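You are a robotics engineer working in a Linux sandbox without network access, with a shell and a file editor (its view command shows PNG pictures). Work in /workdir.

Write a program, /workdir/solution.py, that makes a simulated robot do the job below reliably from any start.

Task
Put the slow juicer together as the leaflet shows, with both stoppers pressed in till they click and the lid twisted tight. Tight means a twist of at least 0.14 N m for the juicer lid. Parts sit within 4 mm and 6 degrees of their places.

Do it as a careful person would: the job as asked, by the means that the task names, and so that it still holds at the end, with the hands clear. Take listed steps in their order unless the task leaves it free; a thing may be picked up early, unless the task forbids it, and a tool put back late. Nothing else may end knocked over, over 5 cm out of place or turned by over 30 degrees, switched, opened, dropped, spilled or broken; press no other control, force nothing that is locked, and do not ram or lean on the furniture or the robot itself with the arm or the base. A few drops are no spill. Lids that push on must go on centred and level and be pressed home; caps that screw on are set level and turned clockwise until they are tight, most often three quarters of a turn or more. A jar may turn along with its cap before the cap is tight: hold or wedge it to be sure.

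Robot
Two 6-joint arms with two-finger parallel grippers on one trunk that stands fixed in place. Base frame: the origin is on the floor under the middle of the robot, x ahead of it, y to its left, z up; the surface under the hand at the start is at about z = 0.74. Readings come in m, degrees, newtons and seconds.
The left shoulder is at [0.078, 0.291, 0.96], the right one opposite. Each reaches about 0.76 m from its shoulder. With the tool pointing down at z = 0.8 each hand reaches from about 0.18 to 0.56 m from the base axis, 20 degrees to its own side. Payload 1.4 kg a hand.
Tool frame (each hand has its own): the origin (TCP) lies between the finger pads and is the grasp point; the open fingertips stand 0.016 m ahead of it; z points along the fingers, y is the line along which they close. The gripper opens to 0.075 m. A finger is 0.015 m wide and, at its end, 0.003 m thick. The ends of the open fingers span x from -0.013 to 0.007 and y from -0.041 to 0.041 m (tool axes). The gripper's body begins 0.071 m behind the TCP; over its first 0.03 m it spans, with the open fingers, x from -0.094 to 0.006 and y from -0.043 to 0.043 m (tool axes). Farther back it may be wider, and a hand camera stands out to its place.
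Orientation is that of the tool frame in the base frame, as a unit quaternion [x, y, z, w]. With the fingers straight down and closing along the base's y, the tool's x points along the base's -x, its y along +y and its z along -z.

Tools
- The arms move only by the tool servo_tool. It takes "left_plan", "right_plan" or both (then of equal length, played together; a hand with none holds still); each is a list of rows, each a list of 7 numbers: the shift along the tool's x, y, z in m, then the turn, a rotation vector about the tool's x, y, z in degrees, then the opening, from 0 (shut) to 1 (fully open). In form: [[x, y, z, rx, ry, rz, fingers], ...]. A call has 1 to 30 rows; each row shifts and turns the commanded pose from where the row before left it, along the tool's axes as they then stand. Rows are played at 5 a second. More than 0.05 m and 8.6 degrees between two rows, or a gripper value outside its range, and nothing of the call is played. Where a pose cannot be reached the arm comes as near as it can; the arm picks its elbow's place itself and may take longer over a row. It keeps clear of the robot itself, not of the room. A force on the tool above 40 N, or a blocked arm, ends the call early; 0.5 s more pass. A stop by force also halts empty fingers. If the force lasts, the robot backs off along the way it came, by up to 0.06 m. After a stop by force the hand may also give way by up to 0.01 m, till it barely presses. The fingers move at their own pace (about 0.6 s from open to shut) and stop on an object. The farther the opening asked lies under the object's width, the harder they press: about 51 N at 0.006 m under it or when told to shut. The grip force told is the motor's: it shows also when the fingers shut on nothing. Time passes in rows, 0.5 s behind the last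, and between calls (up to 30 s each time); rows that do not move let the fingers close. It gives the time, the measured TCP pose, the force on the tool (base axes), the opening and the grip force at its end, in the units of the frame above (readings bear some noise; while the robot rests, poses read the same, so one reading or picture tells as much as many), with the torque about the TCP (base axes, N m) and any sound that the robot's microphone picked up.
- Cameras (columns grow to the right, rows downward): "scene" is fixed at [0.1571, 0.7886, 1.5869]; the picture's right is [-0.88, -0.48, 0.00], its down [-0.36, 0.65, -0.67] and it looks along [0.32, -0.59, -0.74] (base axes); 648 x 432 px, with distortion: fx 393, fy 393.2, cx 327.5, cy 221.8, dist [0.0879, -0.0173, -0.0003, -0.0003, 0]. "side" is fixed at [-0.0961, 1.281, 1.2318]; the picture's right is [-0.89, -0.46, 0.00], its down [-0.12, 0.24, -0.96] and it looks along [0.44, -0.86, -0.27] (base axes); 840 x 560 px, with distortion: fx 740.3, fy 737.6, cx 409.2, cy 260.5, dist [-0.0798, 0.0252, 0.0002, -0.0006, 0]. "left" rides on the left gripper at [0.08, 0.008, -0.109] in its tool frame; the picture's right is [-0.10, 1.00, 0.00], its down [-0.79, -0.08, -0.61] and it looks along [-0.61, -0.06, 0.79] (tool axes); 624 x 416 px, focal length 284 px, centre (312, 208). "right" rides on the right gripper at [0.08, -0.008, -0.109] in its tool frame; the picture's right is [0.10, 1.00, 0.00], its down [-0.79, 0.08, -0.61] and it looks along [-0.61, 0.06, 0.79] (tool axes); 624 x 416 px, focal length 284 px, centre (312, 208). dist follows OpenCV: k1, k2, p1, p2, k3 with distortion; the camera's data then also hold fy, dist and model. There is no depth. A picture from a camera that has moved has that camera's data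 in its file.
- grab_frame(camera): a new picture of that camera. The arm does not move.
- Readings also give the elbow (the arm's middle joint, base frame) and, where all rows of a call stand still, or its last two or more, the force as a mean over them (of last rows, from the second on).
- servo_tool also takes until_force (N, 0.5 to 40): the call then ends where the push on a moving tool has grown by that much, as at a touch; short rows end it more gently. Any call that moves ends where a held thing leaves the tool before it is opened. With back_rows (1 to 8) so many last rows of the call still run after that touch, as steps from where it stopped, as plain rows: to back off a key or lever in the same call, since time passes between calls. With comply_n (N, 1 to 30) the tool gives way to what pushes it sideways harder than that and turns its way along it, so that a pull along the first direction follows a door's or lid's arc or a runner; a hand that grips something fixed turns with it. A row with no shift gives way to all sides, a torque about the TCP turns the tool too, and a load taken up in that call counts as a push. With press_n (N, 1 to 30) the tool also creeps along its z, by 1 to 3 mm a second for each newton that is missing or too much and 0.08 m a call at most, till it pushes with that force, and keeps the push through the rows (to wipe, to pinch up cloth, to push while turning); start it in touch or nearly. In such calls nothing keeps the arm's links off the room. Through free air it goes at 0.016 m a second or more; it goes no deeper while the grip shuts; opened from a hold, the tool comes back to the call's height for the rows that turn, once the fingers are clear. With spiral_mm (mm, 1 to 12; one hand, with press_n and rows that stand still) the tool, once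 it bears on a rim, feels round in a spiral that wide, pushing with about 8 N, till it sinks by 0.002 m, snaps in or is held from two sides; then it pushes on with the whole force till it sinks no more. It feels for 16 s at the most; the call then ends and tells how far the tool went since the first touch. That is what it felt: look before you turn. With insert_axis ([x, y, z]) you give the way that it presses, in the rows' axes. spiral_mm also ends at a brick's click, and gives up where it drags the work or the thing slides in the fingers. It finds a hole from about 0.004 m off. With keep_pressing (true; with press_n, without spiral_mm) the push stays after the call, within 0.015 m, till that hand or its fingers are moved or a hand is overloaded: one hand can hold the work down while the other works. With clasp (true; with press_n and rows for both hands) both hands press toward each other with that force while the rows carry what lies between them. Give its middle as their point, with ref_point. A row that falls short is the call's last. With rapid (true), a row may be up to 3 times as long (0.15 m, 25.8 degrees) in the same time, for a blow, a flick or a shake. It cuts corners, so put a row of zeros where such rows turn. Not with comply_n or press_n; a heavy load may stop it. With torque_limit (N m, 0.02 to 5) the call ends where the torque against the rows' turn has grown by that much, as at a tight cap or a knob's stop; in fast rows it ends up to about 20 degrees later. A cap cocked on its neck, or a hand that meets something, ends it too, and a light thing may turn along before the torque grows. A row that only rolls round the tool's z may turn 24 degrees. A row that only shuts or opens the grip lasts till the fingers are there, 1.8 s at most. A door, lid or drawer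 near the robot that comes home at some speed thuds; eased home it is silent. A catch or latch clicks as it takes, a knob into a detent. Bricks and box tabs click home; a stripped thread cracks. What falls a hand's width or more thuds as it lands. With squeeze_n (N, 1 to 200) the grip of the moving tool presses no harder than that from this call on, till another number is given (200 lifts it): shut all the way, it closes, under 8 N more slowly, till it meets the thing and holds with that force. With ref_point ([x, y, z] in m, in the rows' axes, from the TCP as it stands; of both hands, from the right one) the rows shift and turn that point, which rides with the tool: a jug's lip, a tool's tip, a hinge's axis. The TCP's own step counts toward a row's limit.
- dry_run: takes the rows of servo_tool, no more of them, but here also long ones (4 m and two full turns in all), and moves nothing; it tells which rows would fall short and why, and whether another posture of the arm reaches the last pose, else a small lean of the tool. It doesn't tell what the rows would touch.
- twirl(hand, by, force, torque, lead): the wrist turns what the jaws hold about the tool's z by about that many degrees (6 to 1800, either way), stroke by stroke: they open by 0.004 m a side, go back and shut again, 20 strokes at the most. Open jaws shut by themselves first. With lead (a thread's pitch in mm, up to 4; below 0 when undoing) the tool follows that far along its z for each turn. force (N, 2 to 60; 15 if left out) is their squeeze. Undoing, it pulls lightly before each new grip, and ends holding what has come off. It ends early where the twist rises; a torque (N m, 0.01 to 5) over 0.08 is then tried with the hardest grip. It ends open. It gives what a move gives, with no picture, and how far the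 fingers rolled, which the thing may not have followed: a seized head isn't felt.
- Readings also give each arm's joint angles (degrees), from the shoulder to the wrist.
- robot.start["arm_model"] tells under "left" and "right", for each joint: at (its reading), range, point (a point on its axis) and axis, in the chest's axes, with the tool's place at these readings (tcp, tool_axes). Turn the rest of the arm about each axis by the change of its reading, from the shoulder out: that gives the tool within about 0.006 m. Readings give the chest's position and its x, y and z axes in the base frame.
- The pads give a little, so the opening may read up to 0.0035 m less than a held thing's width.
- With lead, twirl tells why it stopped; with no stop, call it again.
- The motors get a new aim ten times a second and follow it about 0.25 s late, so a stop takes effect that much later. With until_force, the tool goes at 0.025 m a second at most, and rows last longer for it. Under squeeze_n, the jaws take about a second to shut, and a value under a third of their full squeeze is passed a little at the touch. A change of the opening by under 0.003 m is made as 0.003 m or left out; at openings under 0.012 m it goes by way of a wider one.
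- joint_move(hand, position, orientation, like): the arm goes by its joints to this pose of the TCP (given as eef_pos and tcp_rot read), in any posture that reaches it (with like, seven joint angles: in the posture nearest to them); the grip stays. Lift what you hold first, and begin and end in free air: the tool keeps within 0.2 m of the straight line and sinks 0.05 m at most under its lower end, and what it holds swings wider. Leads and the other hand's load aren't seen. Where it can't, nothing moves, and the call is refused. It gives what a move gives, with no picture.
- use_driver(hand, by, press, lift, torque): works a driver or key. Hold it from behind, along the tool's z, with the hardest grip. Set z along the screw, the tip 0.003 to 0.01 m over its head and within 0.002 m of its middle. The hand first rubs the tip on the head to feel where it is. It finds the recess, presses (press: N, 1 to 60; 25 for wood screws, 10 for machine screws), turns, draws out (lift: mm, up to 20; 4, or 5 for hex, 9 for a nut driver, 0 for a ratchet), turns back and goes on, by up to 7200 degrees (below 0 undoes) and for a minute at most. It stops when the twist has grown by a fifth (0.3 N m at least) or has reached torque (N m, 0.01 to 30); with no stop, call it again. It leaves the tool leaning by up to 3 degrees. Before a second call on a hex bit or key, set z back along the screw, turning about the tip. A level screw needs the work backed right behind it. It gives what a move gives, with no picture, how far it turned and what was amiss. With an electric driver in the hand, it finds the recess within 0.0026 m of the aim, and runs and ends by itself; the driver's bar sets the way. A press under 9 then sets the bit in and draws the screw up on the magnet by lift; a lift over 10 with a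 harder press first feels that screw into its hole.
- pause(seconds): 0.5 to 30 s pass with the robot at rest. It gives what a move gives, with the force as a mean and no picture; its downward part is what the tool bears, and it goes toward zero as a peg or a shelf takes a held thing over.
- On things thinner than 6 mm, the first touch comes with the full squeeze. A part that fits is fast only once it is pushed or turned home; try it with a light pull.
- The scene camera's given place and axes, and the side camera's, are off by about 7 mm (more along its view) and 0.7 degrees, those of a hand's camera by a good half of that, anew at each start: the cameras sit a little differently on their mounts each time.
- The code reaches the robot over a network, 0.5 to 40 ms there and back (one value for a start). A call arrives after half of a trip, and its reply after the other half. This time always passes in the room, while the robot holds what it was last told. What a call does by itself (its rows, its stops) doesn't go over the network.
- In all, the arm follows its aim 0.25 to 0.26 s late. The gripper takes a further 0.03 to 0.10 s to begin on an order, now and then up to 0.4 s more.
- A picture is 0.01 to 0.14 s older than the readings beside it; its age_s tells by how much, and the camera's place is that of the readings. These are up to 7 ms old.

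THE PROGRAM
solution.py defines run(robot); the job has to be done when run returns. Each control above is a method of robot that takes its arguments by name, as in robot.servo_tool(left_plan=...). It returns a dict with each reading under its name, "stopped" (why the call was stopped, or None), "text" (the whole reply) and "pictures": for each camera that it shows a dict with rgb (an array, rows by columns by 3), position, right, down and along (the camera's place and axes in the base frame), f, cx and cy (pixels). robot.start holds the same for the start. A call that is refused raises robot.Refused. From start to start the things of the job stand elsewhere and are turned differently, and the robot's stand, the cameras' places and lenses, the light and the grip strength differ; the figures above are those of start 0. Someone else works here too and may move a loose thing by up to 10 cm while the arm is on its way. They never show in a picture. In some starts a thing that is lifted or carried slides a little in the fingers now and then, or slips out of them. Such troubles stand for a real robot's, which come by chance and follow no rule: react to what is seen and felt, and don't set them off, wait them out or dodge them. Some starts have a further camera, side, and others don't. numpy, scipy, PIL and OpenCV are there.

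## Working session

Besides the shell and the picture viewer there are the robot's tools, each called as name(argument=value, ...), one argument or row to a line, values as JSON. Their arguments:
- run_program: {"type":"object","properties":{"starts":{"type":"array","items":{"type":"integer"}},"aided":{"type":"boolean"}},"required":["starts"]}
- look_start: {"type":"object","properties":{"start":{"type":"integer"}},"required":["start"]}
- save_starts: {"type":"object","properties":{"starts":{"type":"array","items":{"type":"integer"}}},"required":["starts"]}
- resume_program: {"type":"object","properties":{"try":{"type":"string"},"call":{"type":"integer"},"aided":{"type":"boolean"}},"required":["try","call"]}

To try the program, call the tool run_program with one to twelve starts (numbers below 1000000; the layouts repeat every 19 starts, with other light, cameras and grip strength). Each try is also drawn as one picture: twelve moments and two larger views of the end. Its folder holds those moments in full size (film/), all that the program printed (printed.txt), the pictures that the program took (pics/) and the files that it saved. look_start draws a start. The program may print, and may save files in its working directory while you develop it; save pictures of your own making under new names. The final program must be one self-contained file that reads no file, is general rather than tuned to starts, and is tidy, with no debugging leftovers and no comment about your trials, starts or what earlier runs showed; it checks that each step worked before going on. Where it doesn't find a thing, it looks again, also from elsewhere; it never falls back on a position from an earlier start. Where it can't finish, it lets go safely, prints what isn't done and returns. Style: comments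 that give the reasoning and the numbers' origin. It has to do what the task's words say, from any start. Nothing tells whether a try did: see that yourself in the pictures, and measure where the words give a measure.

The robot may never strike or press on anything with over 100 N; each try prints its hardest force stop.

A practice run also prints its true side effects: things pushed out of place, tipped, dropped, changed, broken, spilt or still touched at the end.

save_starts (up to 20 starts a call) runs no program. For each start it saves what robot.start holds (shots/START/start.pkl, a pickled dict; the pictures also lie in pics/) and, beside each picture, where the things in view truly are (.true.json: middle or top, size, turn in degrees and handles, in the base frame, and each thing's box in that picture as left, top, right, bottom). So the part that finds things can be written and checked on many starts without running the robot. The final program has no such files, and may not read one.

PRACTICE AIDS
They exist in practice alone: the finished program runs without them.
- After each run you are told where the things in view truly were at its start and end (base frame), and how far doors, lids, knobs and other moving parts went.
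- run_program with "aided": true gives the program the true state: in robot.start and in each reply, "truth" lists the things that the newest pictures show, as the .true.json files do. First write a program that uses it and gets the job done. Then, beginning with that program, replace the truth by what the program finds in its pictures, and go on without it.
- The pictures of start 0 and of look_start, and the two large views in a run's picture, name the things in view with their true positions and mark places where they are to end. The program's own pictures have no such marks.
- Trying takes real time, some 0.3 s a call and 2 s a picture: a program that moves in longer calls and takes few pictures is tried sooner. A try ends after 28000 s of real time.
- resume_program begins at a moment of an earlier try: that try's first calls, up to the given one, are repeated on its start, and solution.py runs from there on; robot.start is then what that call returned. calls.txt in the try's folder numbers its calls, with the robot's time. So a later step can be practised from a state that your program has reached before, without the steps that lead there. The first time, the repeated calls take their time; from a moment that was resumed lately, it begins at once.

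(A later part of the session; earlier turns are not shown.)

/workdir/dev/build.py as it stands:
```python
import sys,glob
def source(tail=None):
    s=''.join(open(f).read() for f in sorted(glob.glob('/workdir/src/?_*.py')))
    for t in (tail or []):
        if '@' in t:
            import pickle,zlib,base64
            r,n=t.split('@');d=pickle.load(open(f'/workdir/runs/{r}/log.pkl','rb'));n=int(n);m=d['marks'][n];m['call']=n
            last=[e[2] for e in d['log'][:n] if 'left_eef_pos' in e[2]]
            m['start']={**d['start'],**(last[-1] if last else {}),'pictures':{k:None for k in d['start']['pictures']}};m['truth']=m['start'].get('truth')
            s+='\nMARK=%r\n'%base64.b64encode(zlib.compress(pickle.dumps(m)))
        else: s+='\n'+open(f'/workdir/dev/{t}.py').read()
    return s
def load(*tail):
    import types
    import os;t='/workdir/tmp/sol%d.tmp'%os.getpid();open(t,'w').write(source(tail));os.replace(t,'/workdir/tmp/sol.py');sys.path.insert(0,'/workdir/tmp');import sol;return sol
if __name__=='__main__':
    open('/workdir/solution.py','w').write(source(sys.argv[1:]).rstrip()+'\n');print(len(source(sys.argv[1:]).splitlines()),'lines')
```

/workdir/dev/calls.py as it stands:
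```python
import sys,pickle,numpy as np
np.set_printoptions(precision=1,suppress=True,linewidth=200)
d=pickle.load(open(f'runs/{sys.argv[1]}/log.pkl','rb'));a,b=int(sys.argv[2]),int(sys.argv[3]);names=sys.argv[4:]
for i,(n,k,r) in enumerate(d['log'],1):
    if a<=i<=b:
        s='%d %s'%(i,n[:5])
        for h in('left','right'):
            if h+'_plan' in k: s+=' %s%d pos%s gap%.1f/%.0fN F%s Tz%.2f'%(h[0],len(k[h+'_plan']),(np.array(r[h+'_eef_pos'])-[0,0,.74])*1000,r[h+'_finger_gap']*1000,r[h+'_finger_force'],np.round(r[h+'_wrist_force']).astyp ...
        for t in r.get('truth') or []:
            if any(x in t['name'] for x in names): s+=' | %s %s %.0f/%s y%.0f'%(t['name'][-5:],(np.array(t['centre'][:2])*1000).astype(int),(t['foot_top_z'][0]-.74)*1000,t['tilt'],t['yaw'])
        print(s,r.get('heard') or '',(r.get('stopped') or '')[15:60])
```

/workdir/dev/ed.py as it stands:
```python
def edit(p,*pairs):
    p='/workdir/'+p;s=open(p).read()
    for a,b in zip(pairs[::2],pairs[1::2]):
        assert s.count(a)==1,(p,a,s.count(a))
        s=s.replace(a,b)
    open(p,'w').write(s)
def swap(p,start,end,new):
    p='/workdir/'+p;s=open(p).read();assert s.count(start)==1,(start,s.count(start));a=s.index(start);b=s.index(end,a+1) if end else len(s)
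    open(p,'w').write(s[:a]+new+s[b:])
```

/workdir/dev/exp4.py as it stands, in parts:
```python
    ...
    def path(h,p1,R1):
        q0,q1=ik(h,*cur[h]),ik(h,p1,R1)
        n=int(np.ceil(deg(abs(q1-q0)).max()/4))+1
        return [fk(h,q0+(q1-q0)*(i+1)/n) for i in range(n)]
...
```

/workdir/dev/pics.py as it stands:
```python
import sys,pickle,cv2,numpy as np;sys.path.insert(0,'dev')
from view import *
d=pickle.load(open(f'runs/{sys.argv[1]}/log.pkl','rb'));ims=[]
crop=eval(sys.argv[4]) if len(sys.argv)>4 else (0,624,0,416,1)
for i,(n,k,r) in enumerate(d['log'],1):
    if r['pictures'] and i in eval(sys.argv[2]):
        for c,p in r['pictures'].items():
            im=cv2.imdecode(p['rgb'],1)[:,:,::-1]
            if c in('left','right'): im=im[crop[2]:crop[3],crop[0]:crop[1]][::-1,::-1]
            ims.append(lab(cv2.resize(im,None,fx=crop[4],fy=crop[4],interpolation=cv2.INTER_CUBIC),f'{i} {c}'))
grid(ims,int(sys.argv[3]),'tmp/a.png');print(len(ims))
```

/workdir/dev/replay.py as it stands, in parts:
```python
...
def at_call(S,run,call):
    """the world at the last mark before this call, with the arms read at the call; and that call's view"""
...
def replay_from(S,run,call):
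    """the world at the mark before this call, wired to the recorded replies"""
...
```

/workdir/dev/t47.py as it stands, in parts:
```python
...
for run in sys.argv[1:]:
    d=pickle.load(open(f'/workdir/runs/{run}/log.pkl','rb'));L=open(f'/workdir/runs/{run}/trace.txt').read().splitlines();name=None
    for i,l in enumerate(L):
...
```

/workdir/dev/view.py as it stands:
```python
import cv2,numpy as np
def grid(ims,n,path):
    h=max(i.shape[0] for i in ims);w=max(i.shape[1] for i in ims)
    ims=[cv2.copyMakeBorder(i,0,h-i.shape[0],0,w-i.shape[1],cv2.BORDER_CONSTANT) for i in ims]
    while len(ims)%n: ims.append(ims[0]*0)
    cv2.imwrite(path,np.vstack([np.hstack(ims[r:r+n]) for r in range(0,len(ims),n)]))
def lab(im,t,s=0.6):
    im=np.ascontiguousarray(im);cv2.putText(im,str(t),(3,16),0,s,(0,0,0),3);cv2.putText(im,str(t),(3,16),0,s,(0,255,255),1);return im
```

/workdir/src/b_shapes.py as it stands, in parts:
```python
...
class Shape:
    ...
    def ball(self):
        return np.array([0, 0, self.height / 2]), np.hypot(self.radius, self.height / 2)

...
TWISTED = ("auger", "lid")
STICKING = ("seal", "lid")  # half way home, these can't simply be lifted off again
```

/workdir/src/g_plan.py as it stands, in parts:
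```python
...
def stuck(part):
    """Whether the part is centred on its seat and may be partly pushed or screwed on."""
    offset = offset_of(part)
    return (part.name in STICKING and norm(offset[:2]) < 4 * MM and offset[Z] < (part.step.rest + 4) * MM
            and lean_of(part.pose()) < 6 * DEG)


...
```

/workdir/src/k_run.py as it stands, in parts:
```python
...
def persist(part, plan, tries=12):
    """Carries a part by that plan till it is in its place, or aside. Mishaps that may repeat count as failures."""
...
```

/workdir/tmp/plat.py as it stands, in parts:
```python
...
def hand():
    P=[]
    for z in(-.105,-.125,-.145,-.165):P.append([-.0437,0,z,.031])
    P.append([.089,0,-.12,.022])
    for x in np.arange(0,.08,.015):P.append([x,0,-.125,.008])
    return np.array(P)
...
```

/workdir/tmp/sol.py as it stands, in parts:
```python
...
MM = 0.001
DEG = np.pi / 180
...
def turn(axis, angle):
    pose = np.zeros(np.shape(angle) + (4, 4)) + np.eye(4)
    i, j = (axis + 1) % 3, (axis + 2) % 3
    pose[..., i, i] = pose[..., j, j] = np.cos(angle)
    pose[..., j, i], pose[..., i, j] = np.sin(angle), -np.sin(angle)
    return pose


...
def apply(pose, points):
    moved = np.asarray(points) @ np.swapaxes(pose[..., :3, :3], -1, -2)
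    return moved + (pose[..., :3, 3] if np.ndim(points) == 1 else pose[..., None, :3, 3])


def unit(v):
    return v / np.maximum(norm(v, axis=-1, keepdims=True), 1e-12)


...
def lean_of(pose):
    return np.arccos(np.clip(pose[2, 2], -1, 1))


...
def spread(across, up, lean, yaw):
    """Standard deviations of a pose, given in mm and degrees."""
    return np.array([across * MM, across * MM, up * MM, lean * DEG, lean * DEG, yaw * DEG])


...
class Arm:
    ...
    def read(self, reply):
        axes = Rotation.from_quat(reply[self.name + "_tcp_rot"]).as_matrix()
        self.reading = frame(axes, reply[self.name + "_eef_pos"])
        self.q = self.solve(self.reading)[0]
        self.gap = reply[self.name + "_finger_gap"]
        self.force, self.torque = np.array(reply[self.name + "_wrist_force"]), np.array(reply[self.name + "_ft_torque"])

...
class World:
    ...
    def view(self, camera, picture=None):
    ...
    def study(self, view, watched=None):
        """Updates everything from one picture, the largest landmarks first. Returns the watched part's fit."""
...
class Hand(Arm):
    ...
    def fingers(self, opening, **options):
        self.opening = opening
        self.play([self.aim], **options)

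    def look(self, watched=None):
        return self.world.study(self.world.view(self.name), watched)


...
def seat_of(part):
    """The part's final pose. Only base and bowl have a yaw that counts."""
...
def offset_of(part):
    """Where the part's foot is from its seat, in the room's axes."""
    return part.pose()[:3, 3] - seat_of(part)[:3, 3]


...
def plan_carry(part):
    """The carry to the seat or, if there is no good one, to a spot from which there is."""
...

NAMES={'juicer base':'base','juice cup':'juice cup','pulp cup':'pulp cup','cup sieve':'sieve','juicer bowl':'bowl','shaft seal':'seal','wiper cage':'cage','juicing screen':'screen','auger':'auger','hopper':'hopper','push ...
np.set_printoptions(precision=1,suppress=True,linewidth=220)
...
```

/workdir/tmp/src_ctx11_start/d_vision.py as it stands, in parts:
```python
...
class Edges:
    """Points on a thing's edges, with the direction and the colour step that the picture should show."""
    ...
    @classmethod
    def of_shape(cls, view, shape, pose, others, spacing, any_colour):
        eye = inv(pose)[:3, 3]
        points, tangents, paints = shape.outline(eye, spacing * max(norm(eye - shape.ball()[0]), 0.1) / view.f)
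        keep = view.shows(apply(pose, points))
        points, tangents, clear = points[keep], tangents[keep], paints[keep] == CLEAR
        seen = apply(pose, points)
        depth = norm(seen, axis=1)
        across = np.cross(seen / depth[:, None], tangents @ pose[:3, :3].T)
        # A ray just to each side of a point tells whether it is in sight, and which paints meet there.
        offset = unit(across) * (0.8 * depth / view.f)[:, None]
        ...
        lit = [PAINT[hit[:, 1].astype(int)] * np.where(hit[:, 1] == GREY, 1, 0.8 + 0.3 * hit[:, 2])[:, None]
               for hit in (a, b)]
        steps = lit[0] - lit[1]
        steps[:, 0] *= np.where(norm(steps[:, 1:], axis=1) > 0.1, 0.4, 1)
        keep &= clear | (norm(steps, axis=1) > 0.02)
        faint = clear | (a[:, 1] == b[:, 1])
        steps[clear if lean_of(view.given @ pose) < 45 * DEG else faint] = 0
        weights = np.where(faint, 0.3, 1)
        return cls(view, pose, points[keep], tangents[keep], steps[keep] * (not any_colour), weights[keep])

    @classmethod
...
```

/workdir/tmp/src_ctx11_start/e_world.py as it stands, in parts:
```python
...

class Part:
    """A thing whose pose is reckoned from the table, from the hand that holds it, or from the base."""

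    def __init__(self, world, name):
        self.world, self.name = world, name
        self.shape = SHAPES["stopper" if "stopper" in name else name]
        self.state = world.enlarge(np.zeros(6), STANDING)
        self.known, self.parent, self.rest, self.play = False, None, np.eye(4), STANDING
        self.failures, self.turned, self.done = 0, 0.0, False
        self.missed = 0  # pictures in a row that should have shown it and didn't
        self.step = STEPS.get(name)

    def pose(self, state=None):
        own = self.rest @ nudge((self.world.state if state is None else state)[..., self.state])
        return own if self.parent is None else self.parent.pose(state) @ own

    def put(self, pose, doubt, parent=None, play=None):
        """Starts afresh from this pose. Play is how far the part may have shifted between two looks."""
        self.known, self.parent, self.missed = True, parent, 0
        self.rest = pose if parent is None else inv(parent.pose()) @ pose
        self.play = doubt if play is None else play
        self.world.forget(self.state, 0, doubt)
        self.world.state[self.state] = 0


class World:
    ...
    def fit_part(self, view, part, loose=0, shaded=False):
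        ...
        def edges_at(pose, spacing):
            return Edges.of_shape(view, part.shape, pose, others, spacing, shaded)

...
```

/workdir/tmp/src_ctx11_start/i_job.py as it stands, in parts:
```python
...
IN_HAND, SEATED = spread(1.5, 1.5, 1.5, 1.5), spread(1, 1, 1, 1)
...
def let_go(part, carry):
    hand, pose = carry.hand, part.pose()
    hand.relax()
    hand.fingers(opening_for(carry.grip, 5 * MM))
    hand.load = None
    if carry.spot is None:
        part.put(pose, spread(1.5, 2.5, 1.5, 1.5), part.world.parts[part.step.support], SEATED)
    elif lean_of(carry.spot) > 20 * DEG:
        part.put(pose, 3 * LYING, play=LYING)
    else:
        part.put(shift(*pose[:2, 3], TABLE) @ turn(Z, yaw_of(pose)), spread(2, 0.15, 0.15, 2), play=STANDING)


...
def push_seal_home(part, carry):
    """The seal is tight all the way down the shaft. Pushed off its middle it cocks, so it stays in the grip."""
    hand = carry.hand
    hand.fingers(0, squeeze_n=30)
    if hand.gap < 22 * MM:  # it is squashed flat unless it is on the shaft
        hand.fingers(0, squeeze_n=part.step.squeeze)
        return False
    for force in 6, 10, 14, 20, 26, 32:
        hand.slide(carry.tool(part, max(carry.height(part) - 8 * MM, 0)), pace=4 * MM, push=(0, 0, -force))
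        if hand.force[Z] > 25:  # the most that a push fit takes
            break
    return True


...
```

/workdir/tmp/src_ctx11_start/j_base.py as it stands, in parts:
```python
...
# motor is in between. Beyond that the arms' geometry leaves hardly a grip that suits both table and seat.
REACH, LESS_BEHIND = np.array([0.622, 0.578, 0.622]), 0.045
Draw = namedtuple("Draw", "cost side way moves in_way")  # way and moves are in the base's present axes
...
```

```bash
cd /workdir && python3 dev/calls.py 037_start123 230 252 seal && python3 dev/pics.py 037_start123 "[232,237,241,252]" 2 "(172,452,110,330,2.5)" && cat dev/t52.py && cat dev/replay.py
```

```text
230 grab_ |  seal [ 401 -340] 39/0 y-2  
231 servo r22 pos[562.9  -2.6 231.6] gap25.5/3N F[-6 -2 -3] Tz0.04 |  seal [565 -13] 199/1 y28  
232 grab_ |  seal [565 -13] 199/1 y28  
233 grab_ |  seal [565 -13] 199/1 y28  
234 grab_ |  seal [565 -13] 199/1 y28  
235 servo r4 pos[564.   -1.1 202.5] gap25.5/3N F[2 1 2] Tz0.01 |  seal [568  -8] 170/1 y29  
236 servo r3 pos[564.6  -1.4 200. ] gap25.5/3N F[ 0 -1  0] Tz-0.02 |  seal [569  -8] 168/1 y29  
237 grab_ |  seal [569  -8] 168/1 y29  
238 servo r3 pos[564.9  -3.4 194.9] gap25.5/2N F[2 1 0] Tz-0.03 |  seal [568  -9] 162/1 y29  
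239 servo r3 pos[563.6  -3.7 187.7] gap25.5/3N F[5 4 1] Tz-0.01 |  seal [567  -9] 155/1 y29  
240 servo r3 pos[564.4  -3.7 184.3] gap26.2/5N F[-1 -1  0] Tz-0.04 |  seal [568  -9] 149/13 y25  
241 grab_ |  seal [568  -9] 149/13 y25  
242 servo r1 pos[564.4  -3.4 184.3] gap26.6/31N F[2 2 6] Tz0.00 |  seal [568  -9] 149/13 y25  
243 servo r8 pos[565.4  -4.7 179.8] gap26.6/32N F[ 0  1 12] Tz0.01 |  seal [570 -10] 147/13 y25  
244 servo r6 pos[565.4  -4.9 172.9] gap26.4/32N F[-5 -2 10] Tz0.01 |  seal [570 -10] 142/13 y25  
245 servo r6 pos[564.   -5.4 161.6] gap26.4/32N F[ 3  2 13] Tz0.04 |  seal [569 -10] 130/12 y25  
246 servo r6 pos[562.2  -4.8 157.2] gap26.4/32N F[ 1  1 17] Tz0.03 |  seal [569 -10] 128/12 y25  
247 servo r6 pos[561.2  -6.6 153.7] gap26.4/32N F[ 0  1 18] Tz0.04 |  seal [569 -10] 128/11 y25  
248 servo r6 pos[560.2  -6.4 151.7] gap26.4/31N F[-1 -1 22] Tz0.04 |  seal [569 -10] 128/11 y25  
249 servo r4 pos[565.4  -4.9 160.6] gap26.4/31N F[-5 -2  6] Tz-0.03 |  seal [569 -10] 128/10 y25  
250 servo r1 pos[565.4  -3.5 158.4] gap34.3/0N F[-4 -2  2] Tz0.01 |  seal [569 -10] 129/9 y25  
251 servo r5 pos[553.2  -9.7 204. ] gap34.5/0N F[-2 -2 -2] Tz-0.02 |  seal [569 -10] 129/9 y25  
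252 grab_ |  seal [569 -10] 129/9 y25  
4
# replays a step from its mark and draws the watched part's fits at some calls
import sys;from build import load;from replay import *;from view import *
S=load('aid','rec');run=sys.argv[1];calls=eval(sys.argv[2]);crop=eval(sys.argv[3]);ims=[]
W,R,part=replay_from(S,run,min(calls))
_fit=S.World.fit_part
def fit(s,view,p,loose=0,shaded=False):
    f=_fit(s,view,p,loose,shaded)
    if p is part and R.n in calls:
        rgb=cv2.imdecode(R.d['log'][R.n-1][2]['pictures'][view.name]['rgb'],1);z=crop[4]
        ims.append(lab(S.draw_fits(rgb,[f],z)[int(crop[2]*z):int(crop[3]*z),int(crop[0]*z):int(crop[1]*z)][::-1,::-1],'%d q%.2f'%(R.n,f.quality)))
    if R.n>max(calls): grid(ims,min(len(ims),4),'/workdir/tmp/a.png');sys.exit()
    return f
S.World.fit_part=fit;S.persist(part,S.plan_carry)
import sys,pickle,glob,cv2,numpy as np
sys.path.insert(0,'/workdir/dev');sys.path.insert(0,'/workdir')
class Fake:
    def __init__(s,start): s.start=start
def survey(S,start):
    """world + views from a recorded survey"""
    d=pickle.load(open(glob.glob(f'/workdir/runs/01[78]_start{start}/log.pkl')[0],'rb'))
    W=S.World(Fake(d['start']));views=[];truth={}
    for h in W.arms:
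        W.fit_fingers(W.view(h.name,d['start']['pictures'][h.name]))
    for t in d['start']['truth']: truth[(t['name'],tuple(t['centre']))]=t
    for n,k,r in d['log']:
        if 'left_eef_pos' in r:
            for h in W.arms: h.read(r)
        for t in r.get('truth') or []: truth[(t['name'],tuple(t['centre']))]=t
        for c,p in r['pictures'].items():
            p=dict(p,rgb=cv2.imdecode(p['rgb'],1));v=W.view(c,p);v.rgb=p['rgb'];views.append(v)
    return W,views,list(truth.values())
class Replay:
    """plays a recorded try back from a mark, whatever the program asks"""
    def __init__(s,d,n): s.d=d;s.n=n;s.start=d['start']
    def __getattr__(s,name):
        def call(**k):
            nm,kk,r=s.d['log'][s.n];s.n+=1
            assert nm==name,(s.n,nm,name)
            return dict(r,pictures={c:dict(p,rgb=cv2.imdecode(p['rgb'],1)) for c,p in r['pictures'].items()})
        return call
def at_call(S,run,call):
    """the world at the last mark before this call, with the arms read at the call; and that call's view"""
    d=pickle.load(open(f'/workdir/runs/{run}/log.pkl','rb'));n=max(k for k in d['marks'] if k<call);m=d['marks'][n]
    W=S.World(Fake(d['start']));W.table=m['table'];W.state=m['state'];W.covariance=m['cov'];by={**W.parts,**{a.name:a for a in W.arms},None:None}
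    for k,x in m['parts'].items(): vars(W.parts[k]).update(x,parent=by[x['parent']])
    for a in W.arms: x=m['arms'][a.name];vars(a).update(x,load=by[x['load']])
    last=[e[2] for e in d['log'][:call] if 'left_eef_pos' in e[2]][-1]
    for a in W.arms: a.read(last)
    v=None
    for c,p in d['log'][call-1][2]['pictures'].items():
        p=dict(p,rgb=cv2.imdecode(p['rgb'],1));v=W.view(c,p);v.rgb=p['rgb']
    return W,v,d
def replay_from(S,run,call):
    """the world at the mark before this call, wired to the recorded replies"""
    d=pickle.load(open(f'/workdir/runs/{run}/log.pkl','rb'));n=max(k for k in d['marks'] if k<call);m=d['marks'][n]
    R=Replay(d,n);R.Refused=KeyError;W=S.World(R);W.table=m['table'];W.state=m['state'];W.covariance=m['cov'];by={**W.parts,**{a.name:a for a in W.arms},None:None}
    for k,x in m['parts'].items(): vars(W.parts[k]).update(x,parent=by[x['parent']])
    last=[e[2] for e in d['log'][:n] if 'left_eef_pos' in e[2]][-1]
    for a in W.arms: x=m['arms'][a.name];vars(a).update(x,load=by[x['load']]);a.read(last)
    return W,R,next(W.parts[k] for k in S.STEPS if not W.parts[k].done)
```

View /workdir/tmp/a.png

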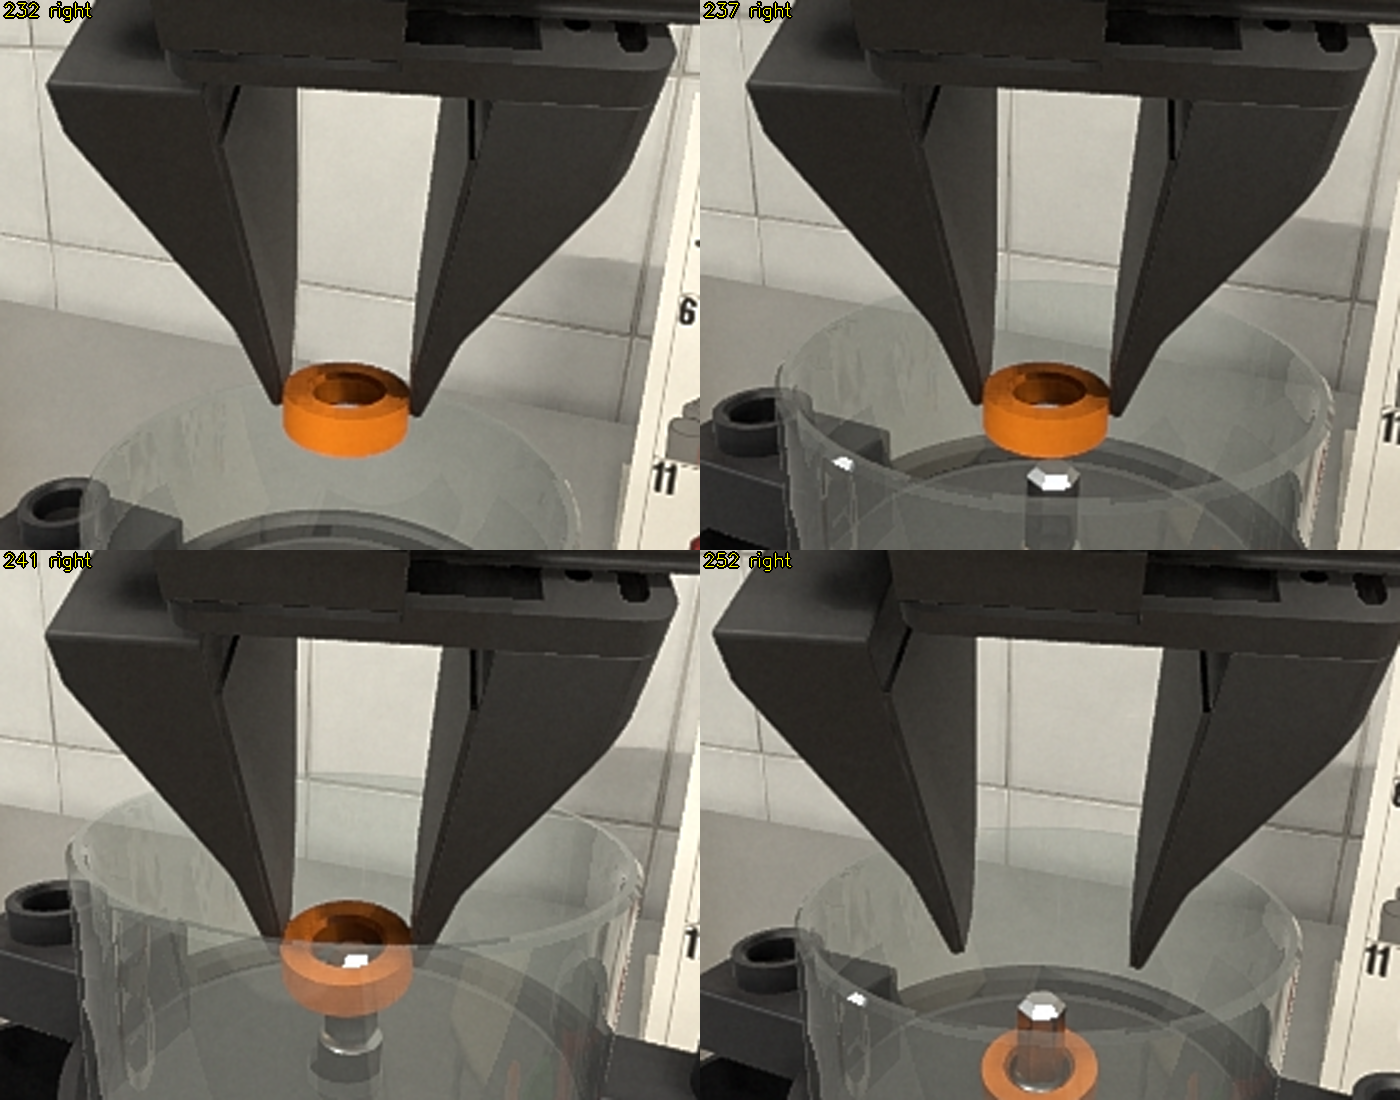

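```bash
cd /workdir && for d in runs/03[1237]_* runs/028_*; do [ -f $d/trace.txt ] || continue; awk '/^== [0-9]+ seal/{p=1} /^== [0-9]+ cage/{p=0} p' $d/trace.txt > tmp/s.txt; echo "$(basename $d) $(grep '^==' tmp/s.txt | tail -1 | cut -d' ' -f4,5) | $(grep held tmp/s.txt | tail -2 | sed 's/.*off/off/; s/  */ /g' | tr '\n' '|') $(grep seen tmp/s.txt | tail -1 | sed 's/.*foot/foot/')"; done
```

```text
031_start58  |  
031_start64 left tilt30 | off[-0.1 -0.8 34.8] lean0 err[ 1 -1 -2] foot165 tilt2 gap24.5|off[ 0.2 -0.7 23.4] lean1 err[ 1 -2 -2] foot154 tilt1 gap26.5| 
031_start66 left tilt30 | off[-0.5 -0.2 34.9] lean0 err[ 1 0 -1] foot164 tilt1 gap24.6|off[ 1.4 1.2 23.1] lean0 err[ 1 0 -3] foot153 tilt1 gap25.1| 
031_start67 left tilt25 | off[ 0.5 0.2 35.9] lean0 err[ 1 0 -2] foot166 tilt0 gap22.3|off[ 0.2 0.3 23.5] lean0 err[ 1 0 -2] foot154 tilt0 gap22.3| 
031_start69 left tilt30 | off[ 0.9 -1.4 36.3] lean1 err[ 2 0 -2] foot167 tilt0 gap24.6|off[ 1.2 0.3 22.7] lean0 err[ 2 -1 -3] foot153 tilt1 gap24.2| 
031_start72 left tilt31 | off[ 1.1 -0.7 36.2] lean0 err[ 0 0 -2] foot166 tilt0 gap24.8|off[ 0.4 0.5 23.4] lean0 err[ 1 1 -2] foot154 tilt0 gap26.2| 
032_start70 left tilt30 |  
032_start73 left tilt30 | off[ 0.7 -1.1 36.8] lean0 err[ 1 0 -2] foot167 tilt1 gap25.3|off[ 0. -0.4 23.3] lean0 err[ 1 0 -2] foot154 tilt1 gap26.0| foot129 tilt0
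032_start74 right tilt25 | off[ 0.7 1.1 36.1] lean0 err[ 0 1 -2] foot165 tilt1 gap23.4|off[ 0.3 -0.2 20.5] lean0 err[ 0 1 -1] foot150 tilt1 gap26.0| foot129 tilt0
032_start77  |  
032_start85 right tilt35 | off[-0.4 1.2 36.5] lean0 err[ 1 0 -1] foot166 tilt1 gap24.6|off[-1.1 0.3 23.8] lean4 err[ 0 -1 -1] foot151 tilt7 gap26.4| foot129 tilt0
032_start91 right tilt30 | off[ 0.2 -0.5 36.3] lean0 err[ 0 1 -1] foot166 tilt0 gap25.5|off[ 0.8 0. 23.2] lean0 err[ 0 0 -2] foot153 tilt1 gap27.3| foot129 tilt0
033_start101 left tilt30 | off[-0.2 0.3 33.9] lean0 err[ 2 -1 -2] foot164 tilt1 gap24.8|off[ 0.5 -0.4 23.1] lean0 err[ 2 0 -3] foot154 tilt0 gap27.4| foot129 tilt0
033_start105 left tilt20 | off[ 0.1 0. 36.6] lean1 err[ 2 0 -2] foot167 tilt1 gap25.1|off[ 1. -0.3 22.9] lean0 err[ 2 0 -3] foot154 tilt2 gap25.1| foot129 tilt0
033_start108 right tilt30 | off[-0.4 -0.8 33.2] lean0 err[ 1 0 -2] foot163 tilt1 gap24.5|off[ 1. 0.7 24. ] lean0 err[ 1 1 -2] foot154 tilt1 gap24.5| foot129 tilt0
033_start113 left tilt25 | off[ 1. 0.5 35.8] lean0 err[ 2 -1 -3] foot166 tilt2 gap25.2|off[ 0.6 -0.2 22.6] lean0 err[ 2 -1 -3] foot154 tilt0 gap25.9| foot129 tilt0
033_start96  |  
033_start98 left tilt30 | off[ 0.4 0.6 34.8] lean0 err[ 2 0 -2] foot165 tilt1 gap25.0|off[ 0.8 -0. 23.2] lean0 err[ 1 -1 -3] foot154 tilt0 gap25.7| foot129 tilt0
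037_start115 left tilt25 | off[ 0.6 -0.8 34.2] lean0 err[ 1 -1 -2] foot164 tilt1 gap25.4|off[ 0.7 -0.6 22.8] lean1 err[ 1 -1 -3] foot154 tilt1 gap26.5| foot129 tilt0
037_start117 left tilt30 | off[ 0.9 -0.2 34.7] lean0 err[ 2 -1 -3] foot165 tilt2 gap25.0|off[ 0.4 0. 22.8] lean0 err[ 3 -2 -3] foot153 tilt1 gap25.0| foot129 tilt1
037_start120 left tilt30 | off[ 0.7 0.1 35.9] lean0 err[ 1 0 -2] foot166 tilt1 gap24.6|off[-0.2 -0.4 24.1] lean0 err[ 1 0 -2] foot154 tilt1 gap27.0| foot129 tilt0
037_start123 right tilt34 | off[ 0.8 2.1 37.5] lean1 err[ 2 0 -2] foot168 tilt1 gap25.5|off[ 0.3 1. 21.3] lean1 err[ 2 0 -2] foot149 tilt13 gap26.2| foot129 tilt9
037_start124 left tilt20 | off[ 1.7 -0.7 34.9] lean0 err[ 2 0 -3] foot165 tilt1 gap25.4|off[ 0.4 -0.3 23. ] lean1 err[ 1 0 -3] foot154 tilt0 gap27.4| foot129 tilt0
037_start127 right tilt30 | off[ 0.9 0.4 35. ] lean0 err[ 2 1 -3] foot166 tilt1 gap25.5|off[ 0.7 0.4 22.4] lean1 err[ 2 1 -3] foot154 tilt1 gap26.7| foot129 tilt0
028_start38 left tilt30 | off[ 0.3 -1. 34.9] lean0 err[ 0 0 -1] foot164 tilt0 gap24.7|off[-1.1 0.1 22.5] lean0 err[ 1 0 -1] foot152 tilt1 gap27.5| 
028_start41 left tilt35 | off[-0.1 -0.1 35.3] lean0 err[ 1 1 -1] foot165 tilt2 gap24.1|off[-0. 0.4 24.3] lean0 err[ 0 0 -1] foot154 tilt1 gap26.2| 
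028_start42 left tilt30 | off[ 0.4 -0.7 34.7] lean0 err[ 2 0 -2] foot165 tilt1 gap24.8|off[-0.4 -0.7 22.9] lean0 err[ 2 -1 -3] foot154 tilt1 gap27.3| 
028_start44 left tilt35 | off[ 0.3 0.9 34.5] lean0 err[ 1 0 -1] foot164 tilt1 gap24.4|off[ 0.5 -0.8 23.6] lean0 err[ 2 -1 -2] foot154 tilt1 gap27.3| 
028_start46 right tilt30 | off[ 1.5 -0.1 36.8] lean0 err[ 1 0 -2] foot166 tilt0 gap23.8|off[ 1.2 0. 23.8] lean0 err[ 0 1 -2] foot154 tilt0 gap24.9| 
028_start49 left tilt25 | off[-0.3 -0.5 35.9] lean0 err[ 1 -1 -2] foot166 tilt1 gap24.1|off[ 0.5 -0. 23.3] lean0 err[ 1 -1 -2] foot154 tilt0 gap27.0| 
```

```bash
cd /workdir && python3 - <<'E'
import sys;sys.path.insert(0,'dev')
from ed import *
edit('src/d_vision.py','''    def of_shape(cls, view, shape, pose, others, spacing, any_colour):
''','''    def of_shape(cls, view, shape, squash, pose, others, spacing, any_colour):
''','''        return cls(view, pose, points[keep], tangents[keep], steps[keep] * (not any_colour), weights[keep])
''','''        points, tangents = points[keep] @ squash, tangents[keep] @ squash
        return cls(view, pose, points, tangents, steps[keep] * (not any_colour), weights[keep])
''')
edit('src/e_world.py','''            return Edges.of_shape(view, part.shape, pose, others, spacing, shaded)''','''            return Edges.of_shape(view, part.shape, part.squash(), pose, others, spacing, shaded)''',
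'''    def put(self, pose, doubt''','''    def squash(self):
        """The rubber seal goes oval between the fingers. Taken for round, it would seem 2 mm farther off."""
        if self.name != "seal" or self.parent not in self.world.arms:
            return np.eye(3)
        axes = turn(Z, np.arctan2(*(inv(self.pose()) @ self.parent.pose())[1::-1, Y]))[:3, :3]
        share = (self.parent.gap + SQ[0]) / (2 * self.shape.radius)
        return axes @ np.diag([share ** SQ[2], share ** SQ[1], 1]) @ axes.T

    def put(self, pose, doubt''','''class Part:''','''SQ = [0, 0, 1]


class Part:''')
E
grep -n "of_shape" src/*.py dev/t4[4-9].py dev/t5*.py
cat > dev/t54.py <<'E'
# replays the seal's step with different squash models
import sys;from build import load;from replay import *
S=load('aid','rec');MM=.001
np.set_printoptions(precision=1,suppress=True)
class Stop(Exception): pass
_ch=S.confirm_held;plans={}
for sq in eval(sys.argv[1]):
    S.SQ[:]=sq;E=[];line=''
    for run in sys.argv[2:]:
        tr=[l.split() for l in open(f'/workdir/runs/{run}/trace.txt') if l.startswith('==') and ' seal ' in l]
        W,R,part=replay_from(S,run,int(tr[0][1])+1);out=[]
        def ch(h,p):
            f=h.look(p);T=R.d['log'][R.n-1][2]['truth'];t=[x for x in T if x['name']=='shaft seal'];tb=[x for x in T if x['name']=='juicer base']
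            if t and tb and S.norm(S.offset_of(p)[:2])<.01 and S.offset_of(p)[2]<.045:
                e=S.apply(p.pose(),[0,0,p.shape.height/2])-S.apply(W.base.pose(),[0,0,.0785])-(np.array(t[0]['centre'])-tb[0]['centre'])
                fw=S.unit(np.cross(h.pose()[:3,1],[0,0,1]));out.append([e@fw*1000,e@h.pose()[:3,1]*1000,e[2]*1000,f.quality*10,S.lean_of(p.pose())/S.DEG,f.jar]);raise Stop
        S.confirm_held=ch
        def plan(p):
            k=(run,R.n)
            if k not in plans: plans[k]=S.plan_carry(p)
            return plans[k]._replace(hand=next(a for a in W.arms if a.name==plans[k].hand.name))
        try: S.persist(part,plan)
        except (Stop,AssertionError): pass
        E+=out;line+=' %.1f'%out[0][0] if out else ' -'
    print(sq,np.mean(E,0),line,flush=True)
E
cd dev; OMP_NUM_THREADS=1 timeout 560 python3 t54.py "[(0,0,0),(0,0,1),(0,-.5,1),(0,-1,1),(.0007,-1,1)]" 037_start115 037_start117 037_start120 037_start123
```

```text
src/d_vision.py:98:    def of_shape(cls, view, shape, squash, pose, others, spacing, any_colour):
src/e_world.py:155:            return Edges.of_shape(view, part.shape, part.squash(), pose, others, spacing, shaded)
(0, 0, 0) [ 1.6 -0.1 -2.3  5.9  0.4  2.3]  0.9 2.5 1.0 1.9
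(0, 0, 1) [-0.7  0.  -1.1  6.5  0.7  0.5]  -0.7 -0.9 -0.4 -0.7
(0, -0.5, 1) [-0.   0.  -1.5  6.6  1.4  0.4]  0.0 - 0.2 -0.3
(0, -1, 1) [ 0.4 -0.2 -1.8  6.7  2.5  0.5]  0.6 - - 0.1
(0.0007, -1, 1) [ 1.  -0.  -2.   6.7  1.8  0.4]  0.8 - 1.2 1.1
```

```bash
cd /workdir/dev; OMP_NUM_THREADS=1 timeout 560 python3 t54.py "[(0.0005,0,1),(0.0003,-.2,1)]" 037_start115 037_start117 037_start120 037_start123 037_start124
```

```text
(0.0005, 0, 1) [ 0.2  0.1 -1.7  6.5  0.6  0.4]  -0.2 -0.1 0.0 0.3 0.9
(0.0003, -0.2, 1) [ 0.2  0.1 -1.7  6.5  0.8  0.3]  -0.2 -0.2 0.1 0.0 1.1
```

```bash
cd /workdir && python3 - <<'E'
import sys;sys.path.insert(0,'dev')
from ed import *
edit('src/e_world.py','''SQ = [0, 0, 1]


''','','''        axes = turn(Z, np.arctan2(*(inv(self.pose()) @ self.parent.pose())[1::-1, Y]))[:3, :3]
        share = (self.parent.gap + SQ[0]) / (2 * self.shape.radius)
        return axes @ np.diag([share ** SQ[2], share ** SQ[1], 1]) @ axes.T
''','''        closing, width = (inv(self.pose()) @ self.parent.pose())[:3, Y], self.parent.gap + 0.4 * MM  # the pads give
        return np.eye(3) - (1 - width / (2 * self.shape.radius)) * np.outer(closing, closing)
''')
E
cat > solution.py <<'E'
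import numpy as np
def run(robot):
    def go(rows,tag,**k):
        r=robot.servo_tool(right_plan=rows,**k)
        t=[x for x in r['truth'] if 'seal' in x['name']]
        b=[x for x in r['truth'] if 'bowl' in x['name']]
        print(tag,'z%.1f gap%.1f/%.0f'%(r['right_eef_pos'][2]*1000-740,r['right_finger_gap']*1000,r['right_finger_force']),r['right_wrist_force'],t and (t[0]['foot_top_z'],t[0]['tilt']),b and b[0]['tilt'],r['stopped'])
    for s in 20,14,10,6,3:
        go([[0]*7],s,squeeze_n=s)
E
```

```text
(no output)
```

resume_program(
  try="037_start123",
  call=248,
  aided=true,
)

```text
start 123: the program ran to its end; ended at 352 s after 5 calls; force stops 0; side effects: jc bowl is still touched; jc seal is still touched; picture: runs/038_start123/film.png
truly, at the start (base frame, m): juicer base middle [0.57, -0.01, 0.818], turned -90.0 degrees; juice cup middle [0.56, -0.396, 0.783], turned -105.0 degrees; pulp cup middle [0.751, 0.002, 0.783], turned 51.0 degrees; cup sieve middle [0.416, 0.004, 0.752], turned 71.0 degrees; juicer bowl middle [0.739, 0.33, 0.769], turned 42.0 degrees; shaft seal middle [0.402, -0.34, 0.744], turned -1.0 degrees; wiper cage middle [0.429, 0.241, 0.773], turned -107.0 degrees; juicing screen middle [0.451, 0.371, 0.779], turned -80.0 degrees; auger middle [0.418, -0.12, 0.784], turned 9.0 degrees; hopper middle [0.414, -0.235, 0.762], turned -35.0 degrees; pusher middle [0.369, -0.404, 0.788], turned 49.0 degrees; spout stopper middle [0.454, -0.407, 0.75], turned 59.0 degrees; spout stopper middle [0.539, -0.256, 0.75], turned -150.0 degrees; juicer lid middle [0.656, -0.27, 0.792], turned -6.0 degrees
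truly, at the end (base frame, m): juicer base middle [0.57, -0.01, 0.818], turned -90.0 degrees; juice cup middle [0.571, -0.108, 0.795], turned -34.0 degrees; pulp cup middle [0.57, 0.087, 0.795], turned -8.0 degrees; cup sieve middle [0.571, -0.107, 0.836], turned 81.0 degrees; juicer bowl middle [0.57, -0.009, 0.894], turned -90.0 degrees; shaft seal middle [0.57, -0.01, 0.873], turned 21.0 degrees; wiper cage middle [0.429, 0.241, 0.773], turned -107.0 degrees; juicing screen middle [0.451, 0.371, 0.779], turned -80.0 degrees; auger middle [0.418, -0.12, 0.784], turned 9.0 degrees; hopper middle [0.414, -0.235, 0.762], turned -35.0 degrees; pusher middle [0.369, -0.404, 0.788], turned 49.0 degrees; spout stopper middle [0.454, -0.407, 0.75], turned 59.0 degrees; spout stopper middle [0.539, -0.256, 0.75], turned -150.0 degrees; juicer lid middle [0.676, -0.334, 0.792], turned -6.0 degrees; juicer leaflet middle [0.844, -0.295, 0.873], turned -91.0 degrees
20 z148.6 gap26.2/20 [0.7, 1.0, 19.7] ([0.869, 0.878], 1) 0 None
14 z148.8 gap26.2/16 [3.4, 2.6, 20.2] ([0.869, 0.878], 1) 0 None
10 z148.5 gap26.4/11 [0.8, 0.4, 18.9] ([0.869, 0.878], 1) 0 None
6 z148.6 gap26.4/6 [-0.4, 1.5, 18.6] ([0.869, 0.878], 1) 0 None
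3 z148.6 gap26.4/7 [-0.1, 1.4, 18.9] ([0.869, 0.878], 1) 0 None
```

```bash
cd /workdir && python3 - <<'E'
import sys;sys.path.insert(0,'dev')
from ed import *
edit('src/i_job.py','''        if hand.force[Z] > 25:  # the most that a push fit takes
            break
''','''        if hand.force[Z] > 25:  # the most that a push fit takes
            break
    hand.fingers(0, squeeze_n=12)  # now it can swivel between the pads, and the push lays it flat on the bowl's floor
''')
edit('src/j_base.py','0.622, 0.578, 0.622','0.622, 0.572, 0.622')
E
cat > dev/t55.py <<'E'
# lean of the seated seal with a wider prior
import sys;from build import load;from replay import *
S=load('aid','rec');MM=.001
np.set_printoptions(precision=1,suppress=True)
for run in sys.argv[1:]:
    n=[int(l.split()[1]) for l in open(f'/workdir/runs/{run}/trace.txt') if l.startswith('==') and ' cage ' in l][0]
    W,_,d=at_call(S,run,n+1);last=[e[2] for e in d['log'][:n] if 'left_eef_pos' in e[2]][-1]
    for a in W.arms: a.read(last)
    (c,p),=d['log'][n-1][2]['pictures'].items();v=W.view(c,dict(p,rgb=cv2.imdecode(p['rgb'],1)));s=W.parts['seal'];line=run;st=W.state.copy(),W.covariance.copy()
    for lean in 1.5,4,8:
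        W.state,W.covariance=st[0].copy(),st[1].copy();s.put(S.seat_of(s),S.spread(1.5,2.5,lean,1.5),W.base,S.SEATED);f=W.study(v,s)
        line+=' | q%.2f lean %.1f %s'%(f.quality,S.lean_of(s.pose())/S.DEG,S.offset_of(s)*1000)
    print(line,np.sqrt(np.diag(f.noise))[3:5]/S.DEG)
E
cd dev; OMP_NUM_THREADS=1 timeout 560 python3 t55.py 037_start115 037_start117 037_start120 037_start123 037_start124 037_start127
```

```text
037_start115 | q0.57 lean 0.6 [-0.6  0.1 -0. ] | q0.57 lean 1.7 [-0.4 -0.  -0.1] | q0.57 lean 2.2 [-0.4 -0.1 -0.2] [2.8 2.9]
037_start117 | q0.47 lean 0.8 [-0.8 -0.2  0.5] | q0.47 lean 2.0 [-0.6 -0.3  0.4] | q0.47 lean 2.6 [-0.5 -0.4  0.3] [2.7 2.7]
037_start120 | q0.43 lean 0.5 [-0.8 -0.1  0.1] | q0.43 lean 1.7 [-0.6 -0.2  0.1] | q0.43 lean 2.3 [-0.5 -0.2  0.1] [2.7 2.6]
037_start123 | q0.43 lean 0.7 [-0.6  0.3  0.5] | q0.55 lean 8.0 [-0.4  0.2  2.3] | q0.58 lean 10.6 [-0.   0.3  2.3] [2.9 2.8]
037_start124 | q0.66 lean 0.8 [-0.6  0.2  0.1] | q0.67 lean 2.3 [-0.3  0.2  0. ] | q0.67 lean 3.2 [-0.2  0.2 -0. ] [3.1 3.1]
037_start127 | q0.48 lean 0.6 [-0.9 -0.1 -0. ] | q0.48 lean 1.7 [-0.7  0.  -0.1] | q0.48 lean 2.1 [-0.6  0.1 -0.1] [2.4 2.4]
```

```bash
cd /workdir && python3 - <<'E'
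import sys;sys.path.insert(0,'dev')
from ed import *
edit('src/b_shapes.py','''STICKING = ("seal", "lid")  # half way home, these can't simply be lifted off again''','''# Half way home and leaning by less than so many degrees, these can't simply be lifted off again.
STICKING = {"seal": 20, "lid": 6}''')
edit('src/g_plan.py','''    return (part.name in STICKING and norm(offset[:2]) < 4 * MM and offset[Z] < (part.step.rest + 4) * MM
            and lean_of(part.pose()) < 6 * DEG)''','''    return (lean_of(part.pose()) < STICKING.get(part.name, 0) * DEG and norm(offset[:2]) < 4 * MM
            and offset[Z] < (part.step.rest + 4) * MM)''')
edit('src/i_job.py','''        part.put(pose, spread(1.5, 2.5, 1.5, 1.5), part.world.parts[part.step.support], SEATED)''','''        lean = max(1.5, 1 * MM / part.shape.ball()[1] / DEG)  # on a small part, a millimetre is several degrees
        part.put(pose, spread(1.5, 2.5, lean, 1.5), part.world.parts[part.step.support], SEATED)''')
E
grep -n "" runs/037_start123/trace.txt | sed -n '110,150p' | cut -c1-150; echo; awk '/^== [0-9]+ auger/{p=1} /^== [0-9]+ pulp st/{p=0} /^== [0-9]+ hopper/{p=1} /^== [0-9]+ pusher/{p=0} p' runs/037_start124/trace.txt | grep -v look | cut -c1-150;  awk '/^== [0-9]+ bowl/{p=1} /^== [0-9]+ seal/{p=0} p' runs/037_start124/trace.txt | grep -v "look\|held" | cut -c1-150
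```

```text
110:  descend 357 False aside [0 0] F [-2.  0.  1.]
111:  finished 358 True  off[-0.7 -1.5 -1.7] lean1 err[ 0 -1 -4] foot138 tilt1 F [0. 1. 6.] T [-0.1 -0.8 -0.4]
112:    seen 362 q0.72 n34 j0 L1  off[ 0.  -0.2  1.4] lean0 err[ 1  0 -1] foot138 tilt1
113:  moved 362 auger True
114:== 362 pulp stopper right tilt25 cost4.4 via [440. -60.]
115:    look 364 q0.78 n62 j1 L1  at[ 448. -410.   -0.] err[ 0 -1 -1] foot0 tilt0 gap41.1
116:    look 368 q0.69 n62 j1 L1  at[ 448. -410.   -0.] err[ 0 -1 -1] foot0 tilt0 gap41.1
117:    look 371 q0.54 n55 j3 L1  at[ 448. -410.   -0.] err[ 0 -1 -1] foot0 tilt0 gap41.1
118:    held 375 q0.55 n28 j3 L1  at[ 449. -411.   38.] err[ 0 -2 -2] foot39 tilt0 gap21.3
119:    held 377 q0.51 n28 j0 L1  at[440. -62.  36.] err[ 0  1 -2] foot37 tilt1 gap21.3
120:    held 382 q0.55 n28 j0 L1  at[440. -60.   9.] err[ 0  1 -3] foot10 tilt1 gap21.3
121:    held 386 q0.43 n28 j0 L1  at[440. -60.  -2.] err[ 0  2 -3] foot0 tilt1 gap21.3
122:  descend 386 True aside [0. 0.] F [-2. -1.  2.]
123:    seen 390 q0.77 n56 j1 L1  at[440. -61.  -0.] err[-1  1 -1] foot0 tilt0
124:  moved 390 pulp stopper False
125:== 390 pulp stopper left tilt40 cost1.3 
126:    look 393 q0.66 n60 j1 L1  at[439. -61.   0.] err[-1  0 -1] foot0 tilt0 gap40.9
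127:    look 397 q0.56 n70 j2 L1  at[440. -61.  -0.] err[-1  0 -1] foot0 tilt0 gap40.9
128:    look 400 q0.38 n74 j2 L1  at[440. -61.  -0.] err[-1  0 -1] foot0 tilt0 gap40.9
129:    held 404 q0.40 n47 j1 L1  at[440. -61.  37.] err[ 0 -1 -1] foot37 tilt0 gap21.6
130:    held 406 q0.42 n45 j1 L1  off[ 1.2  0.6 22.2] lean1 err[ 1 -1 -1] foot169 tilt1 gap21.6
131:    held 411 q0.37 n43 j0 L1  off[-0.2 -0.3 12.9] lean0 err[ 1 -1 -2] foot159 tilt1 gap21.6
132:    held 416 q0.40 n27 j0 L1  off[ 0.1 -1.   1.6] lean0 err[ 1 -1 -1] foot148 tilt1 gap22.2
133:  descend 416 True aside [0. 0.] F [0. 1. 1.]
134:   [419]  {'heard': 'snap'}
135:  finished 419 True  off[-2.1 -4.9 -3.8] lean1 err[-1 -4 -4] foot146 tilt1 F [ 2.  5. 10.] T [0.6 1.3 0.2]
136:  moved 422 pulp stopper True
137:== 422 juice stopper right tilt40 cost1.3 
138:    look 425 q0.73 n58 j0 L1  at[ 533. -258.   -0.] err[-1 -1 -1] foot0 tilt0 gap41.4
139:    look 429 q0.61 n65 j1 L1  at[ 533. -258.   -0.] err[-1 -1 -1] foot0 tilt0 gap41.4
140:    look 432 q0.53 n66 j2 L1  at[ 533. -258.   -0.] err[-1 -1 -1] foot0 tilt0 gap41.4
141:    held 436 q0.57 n34 j2 L1  at[ 534. -258.   38.] err[-1 -1 -1] foot38 tilt0 gap21.6
142:    held 438 q0.52 n33 j1 L1  off[-0.2  1.9 21.2] lean1 err[ 0  0 -1] foot167 tilt1 gap22.2
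143:    held 443 q0.50 n34 j0 L1  off[ 0.3  0.7 13.7] lean1 err[ 0  0 -1] foot160 tilt1 gap22.4
144:    held 447 q0.43 n21 j0 L1  off[1.1 1.  3.7] lean1 err[-1  1 -2] foot150 tilt2 gap22.4
145:  descend 447 True aside [0. 0.] F [ 1. -0.  5.]
146:   [450]  {'heard': 'snap'}
147:  finished 450 True  off[-2.8  5.1 -3.8] lean1 err[-2  4 -4] foot146 tilt0 F [ 3. -6. 14.] T [-0.6  0.6 -0.1]
148:  moved 453 juice stopper True
149:== 453 lid right tilt65 cost4.0 
150:    look 455 q0.59 n118 j1 L1  at[ 671. -336.   -0.] err[ 0 -1 -1] foot0 tilt0 gap60.5

== 358 auger right tilt25 cost6.0 via [400.  40.]
    held 373 q0.77 n36 j1 L1  at[ 399. -359.   40.] err[ 1 -2  0] foot39 tilt0 gap17.3
    held 375 q0.66 n37 j0 L1  at[398.  38.  34.] err[ 0 -1 -1] foot34 tilt1 gap17.3
    held 380 q0.46 n36 j0 L1  at[398.  38.  10.] err[ 0  0 -1] foot10 tilt1 gap17.3
    held 384 q0.47 n36 j0 L1  at[399.  40.  -0.] err[ 0 -1 -1] foot0 tilt0 gap17.3
  descend 384 True aside [0. 0.] F [0. 0. 4.]
    seen 388 q0.57 n56 j1 L1  at[399.  40.   0.] err[ 0 -1 -1] foot0 tilt0
  moved 388 auger False
== 388 auger left tilt45 cost3.0 
    held 402 q0.74 n47 j0 L1  at[396.  43.  36.] err[ 0  0 -1] foot35 tilt1 gap17.3
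    held 404 q0.57 n47 j0 L1  off[-4.  -0.3 82.2] lean1 err[ 0  1 -1] foot219 tilt1 gap17.3
    held 409 q0.65 n14 j0 L1  off[-1.9  0.6 26.8] lean1 err[ 0  0 -1] foot164 tilt1 gap17.3
    held 414 q0.62 n13 j0 L1  off[-0.5  0.3 12.1] lean1 err[ 0  0 -1] foot149 tilt1 gap17.3
  descend 414 True aside [0. 0.] F [1. 0. 0.]
    held 418 q0.64 n13 j0 L1  off[ 0.5 -0.4 -0.4] lean1 err[ 1  0 -1] foot137 tilt1 gap17.3
  descend 418 True aside [0 0] F [-0. -0.  2.]
  finished 419 True  off[-1.1 -0.7 -2.1] lean1 err[ 0 -1 -3] foot137 tilt1 F [ 1. -1.  3.] T [-0.8 -1.8  0. ]
    seen 423 q0.59 n36 j0 L1  off[-0.3 -0.1 -0.3] lean0 err[ 0  0 -1] foot137 tilt0
  moved 423 auger True
== 553 hopper right tilt25 cost5.3 via [ 380. -180.]
    held 567 q0.79 n150 j1 L1  at[ 544. -309.   38.] err[ 0 -2  0] foot37 tilt0 gap3.1
    held 569 q0.80 n150 j0 L1  at[ 379. -181.   32.] err[ 0 -3 -1] foot31 tilt0 gap3.1
    held 574 q0.76 n150 j0 L1  at[ 381. -181.   10.] err[-1 -2 -1] foot10 tilt0 gap3.1
    held 578 q0.72 n151 j3 L1  at[ 380. -180.   -0.] err[-1 -3 -1] foot0 tilt0 gap2.9
  descend 578 True aside [0. 0.] F [-1. -2.  6.]
    seen 582 q0.76 n152 j1 L1  at[ 381. -179.    0.] err[ 0 -3 -1] foot0 tilt0
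  moved 582 hopper False
== 582 hopper left tilt35 cost2.3 
    held 598 q0.64 n178 j1 L1  at[ 381. -177.   39.] err[ 0 -1  0] foot37 tilt1 gap3.4
    held 600 q0.62 n178 j0 L1  off[-2.  -0.4 32. ] lean0 err[ 0  1 -1] foot297 tilt0 gap3.4
    held 605 q0.62 n178 j1 L1  off[-1.2 -0.  20.4] lean0 err[ 0  1 -1] foot285 tilt0 gap3.4
    held 611 q0.61 n178 j7 L1  off[0.4 0.5 0.1] lean0 err[ 0  1 -1] foot265 tilt1 gap3.4
  descend 611 True aside [0. 0.] F [1. 0. 4.]
    seen 615 q0.66 n156 j1 L1  off[ 0.2 -0.5 -0. ] lean0 err[-1  0 -1] foot265 tilt0
  moved 615 hopper True
== 177 bowl left tilt25 cost5.9 via [500. 460.]
  descend 201 True aside [0. 0.] F [-5. -4.  1.]
    seen 205 q0.59 n250 j2 L1  at[502. 461.   0.] err[-1  2 -1] foot0 tilt0
  moved 205 bowl False
== 205 bowl left tilt25 cost2.5 
  spotted 226 cage False 1  at[328. 371.   0.] err[-1  1 -1] foot0 tilt0
  descend 238 True aside [0. 0.] F [-0.  1.  5.]
    seen 242 q0.54 n209 j0 L1  off[ 0.3 -0.4 -0.1] lean0 err[ 0  1 -1] foot125 tilt0
  moved 242 bowl True
```

```bash
cd /workdir && python3 dev/build.py aid rec trace && rm -f runs/036_*/log.pkl
```

```text
2333 lines
```

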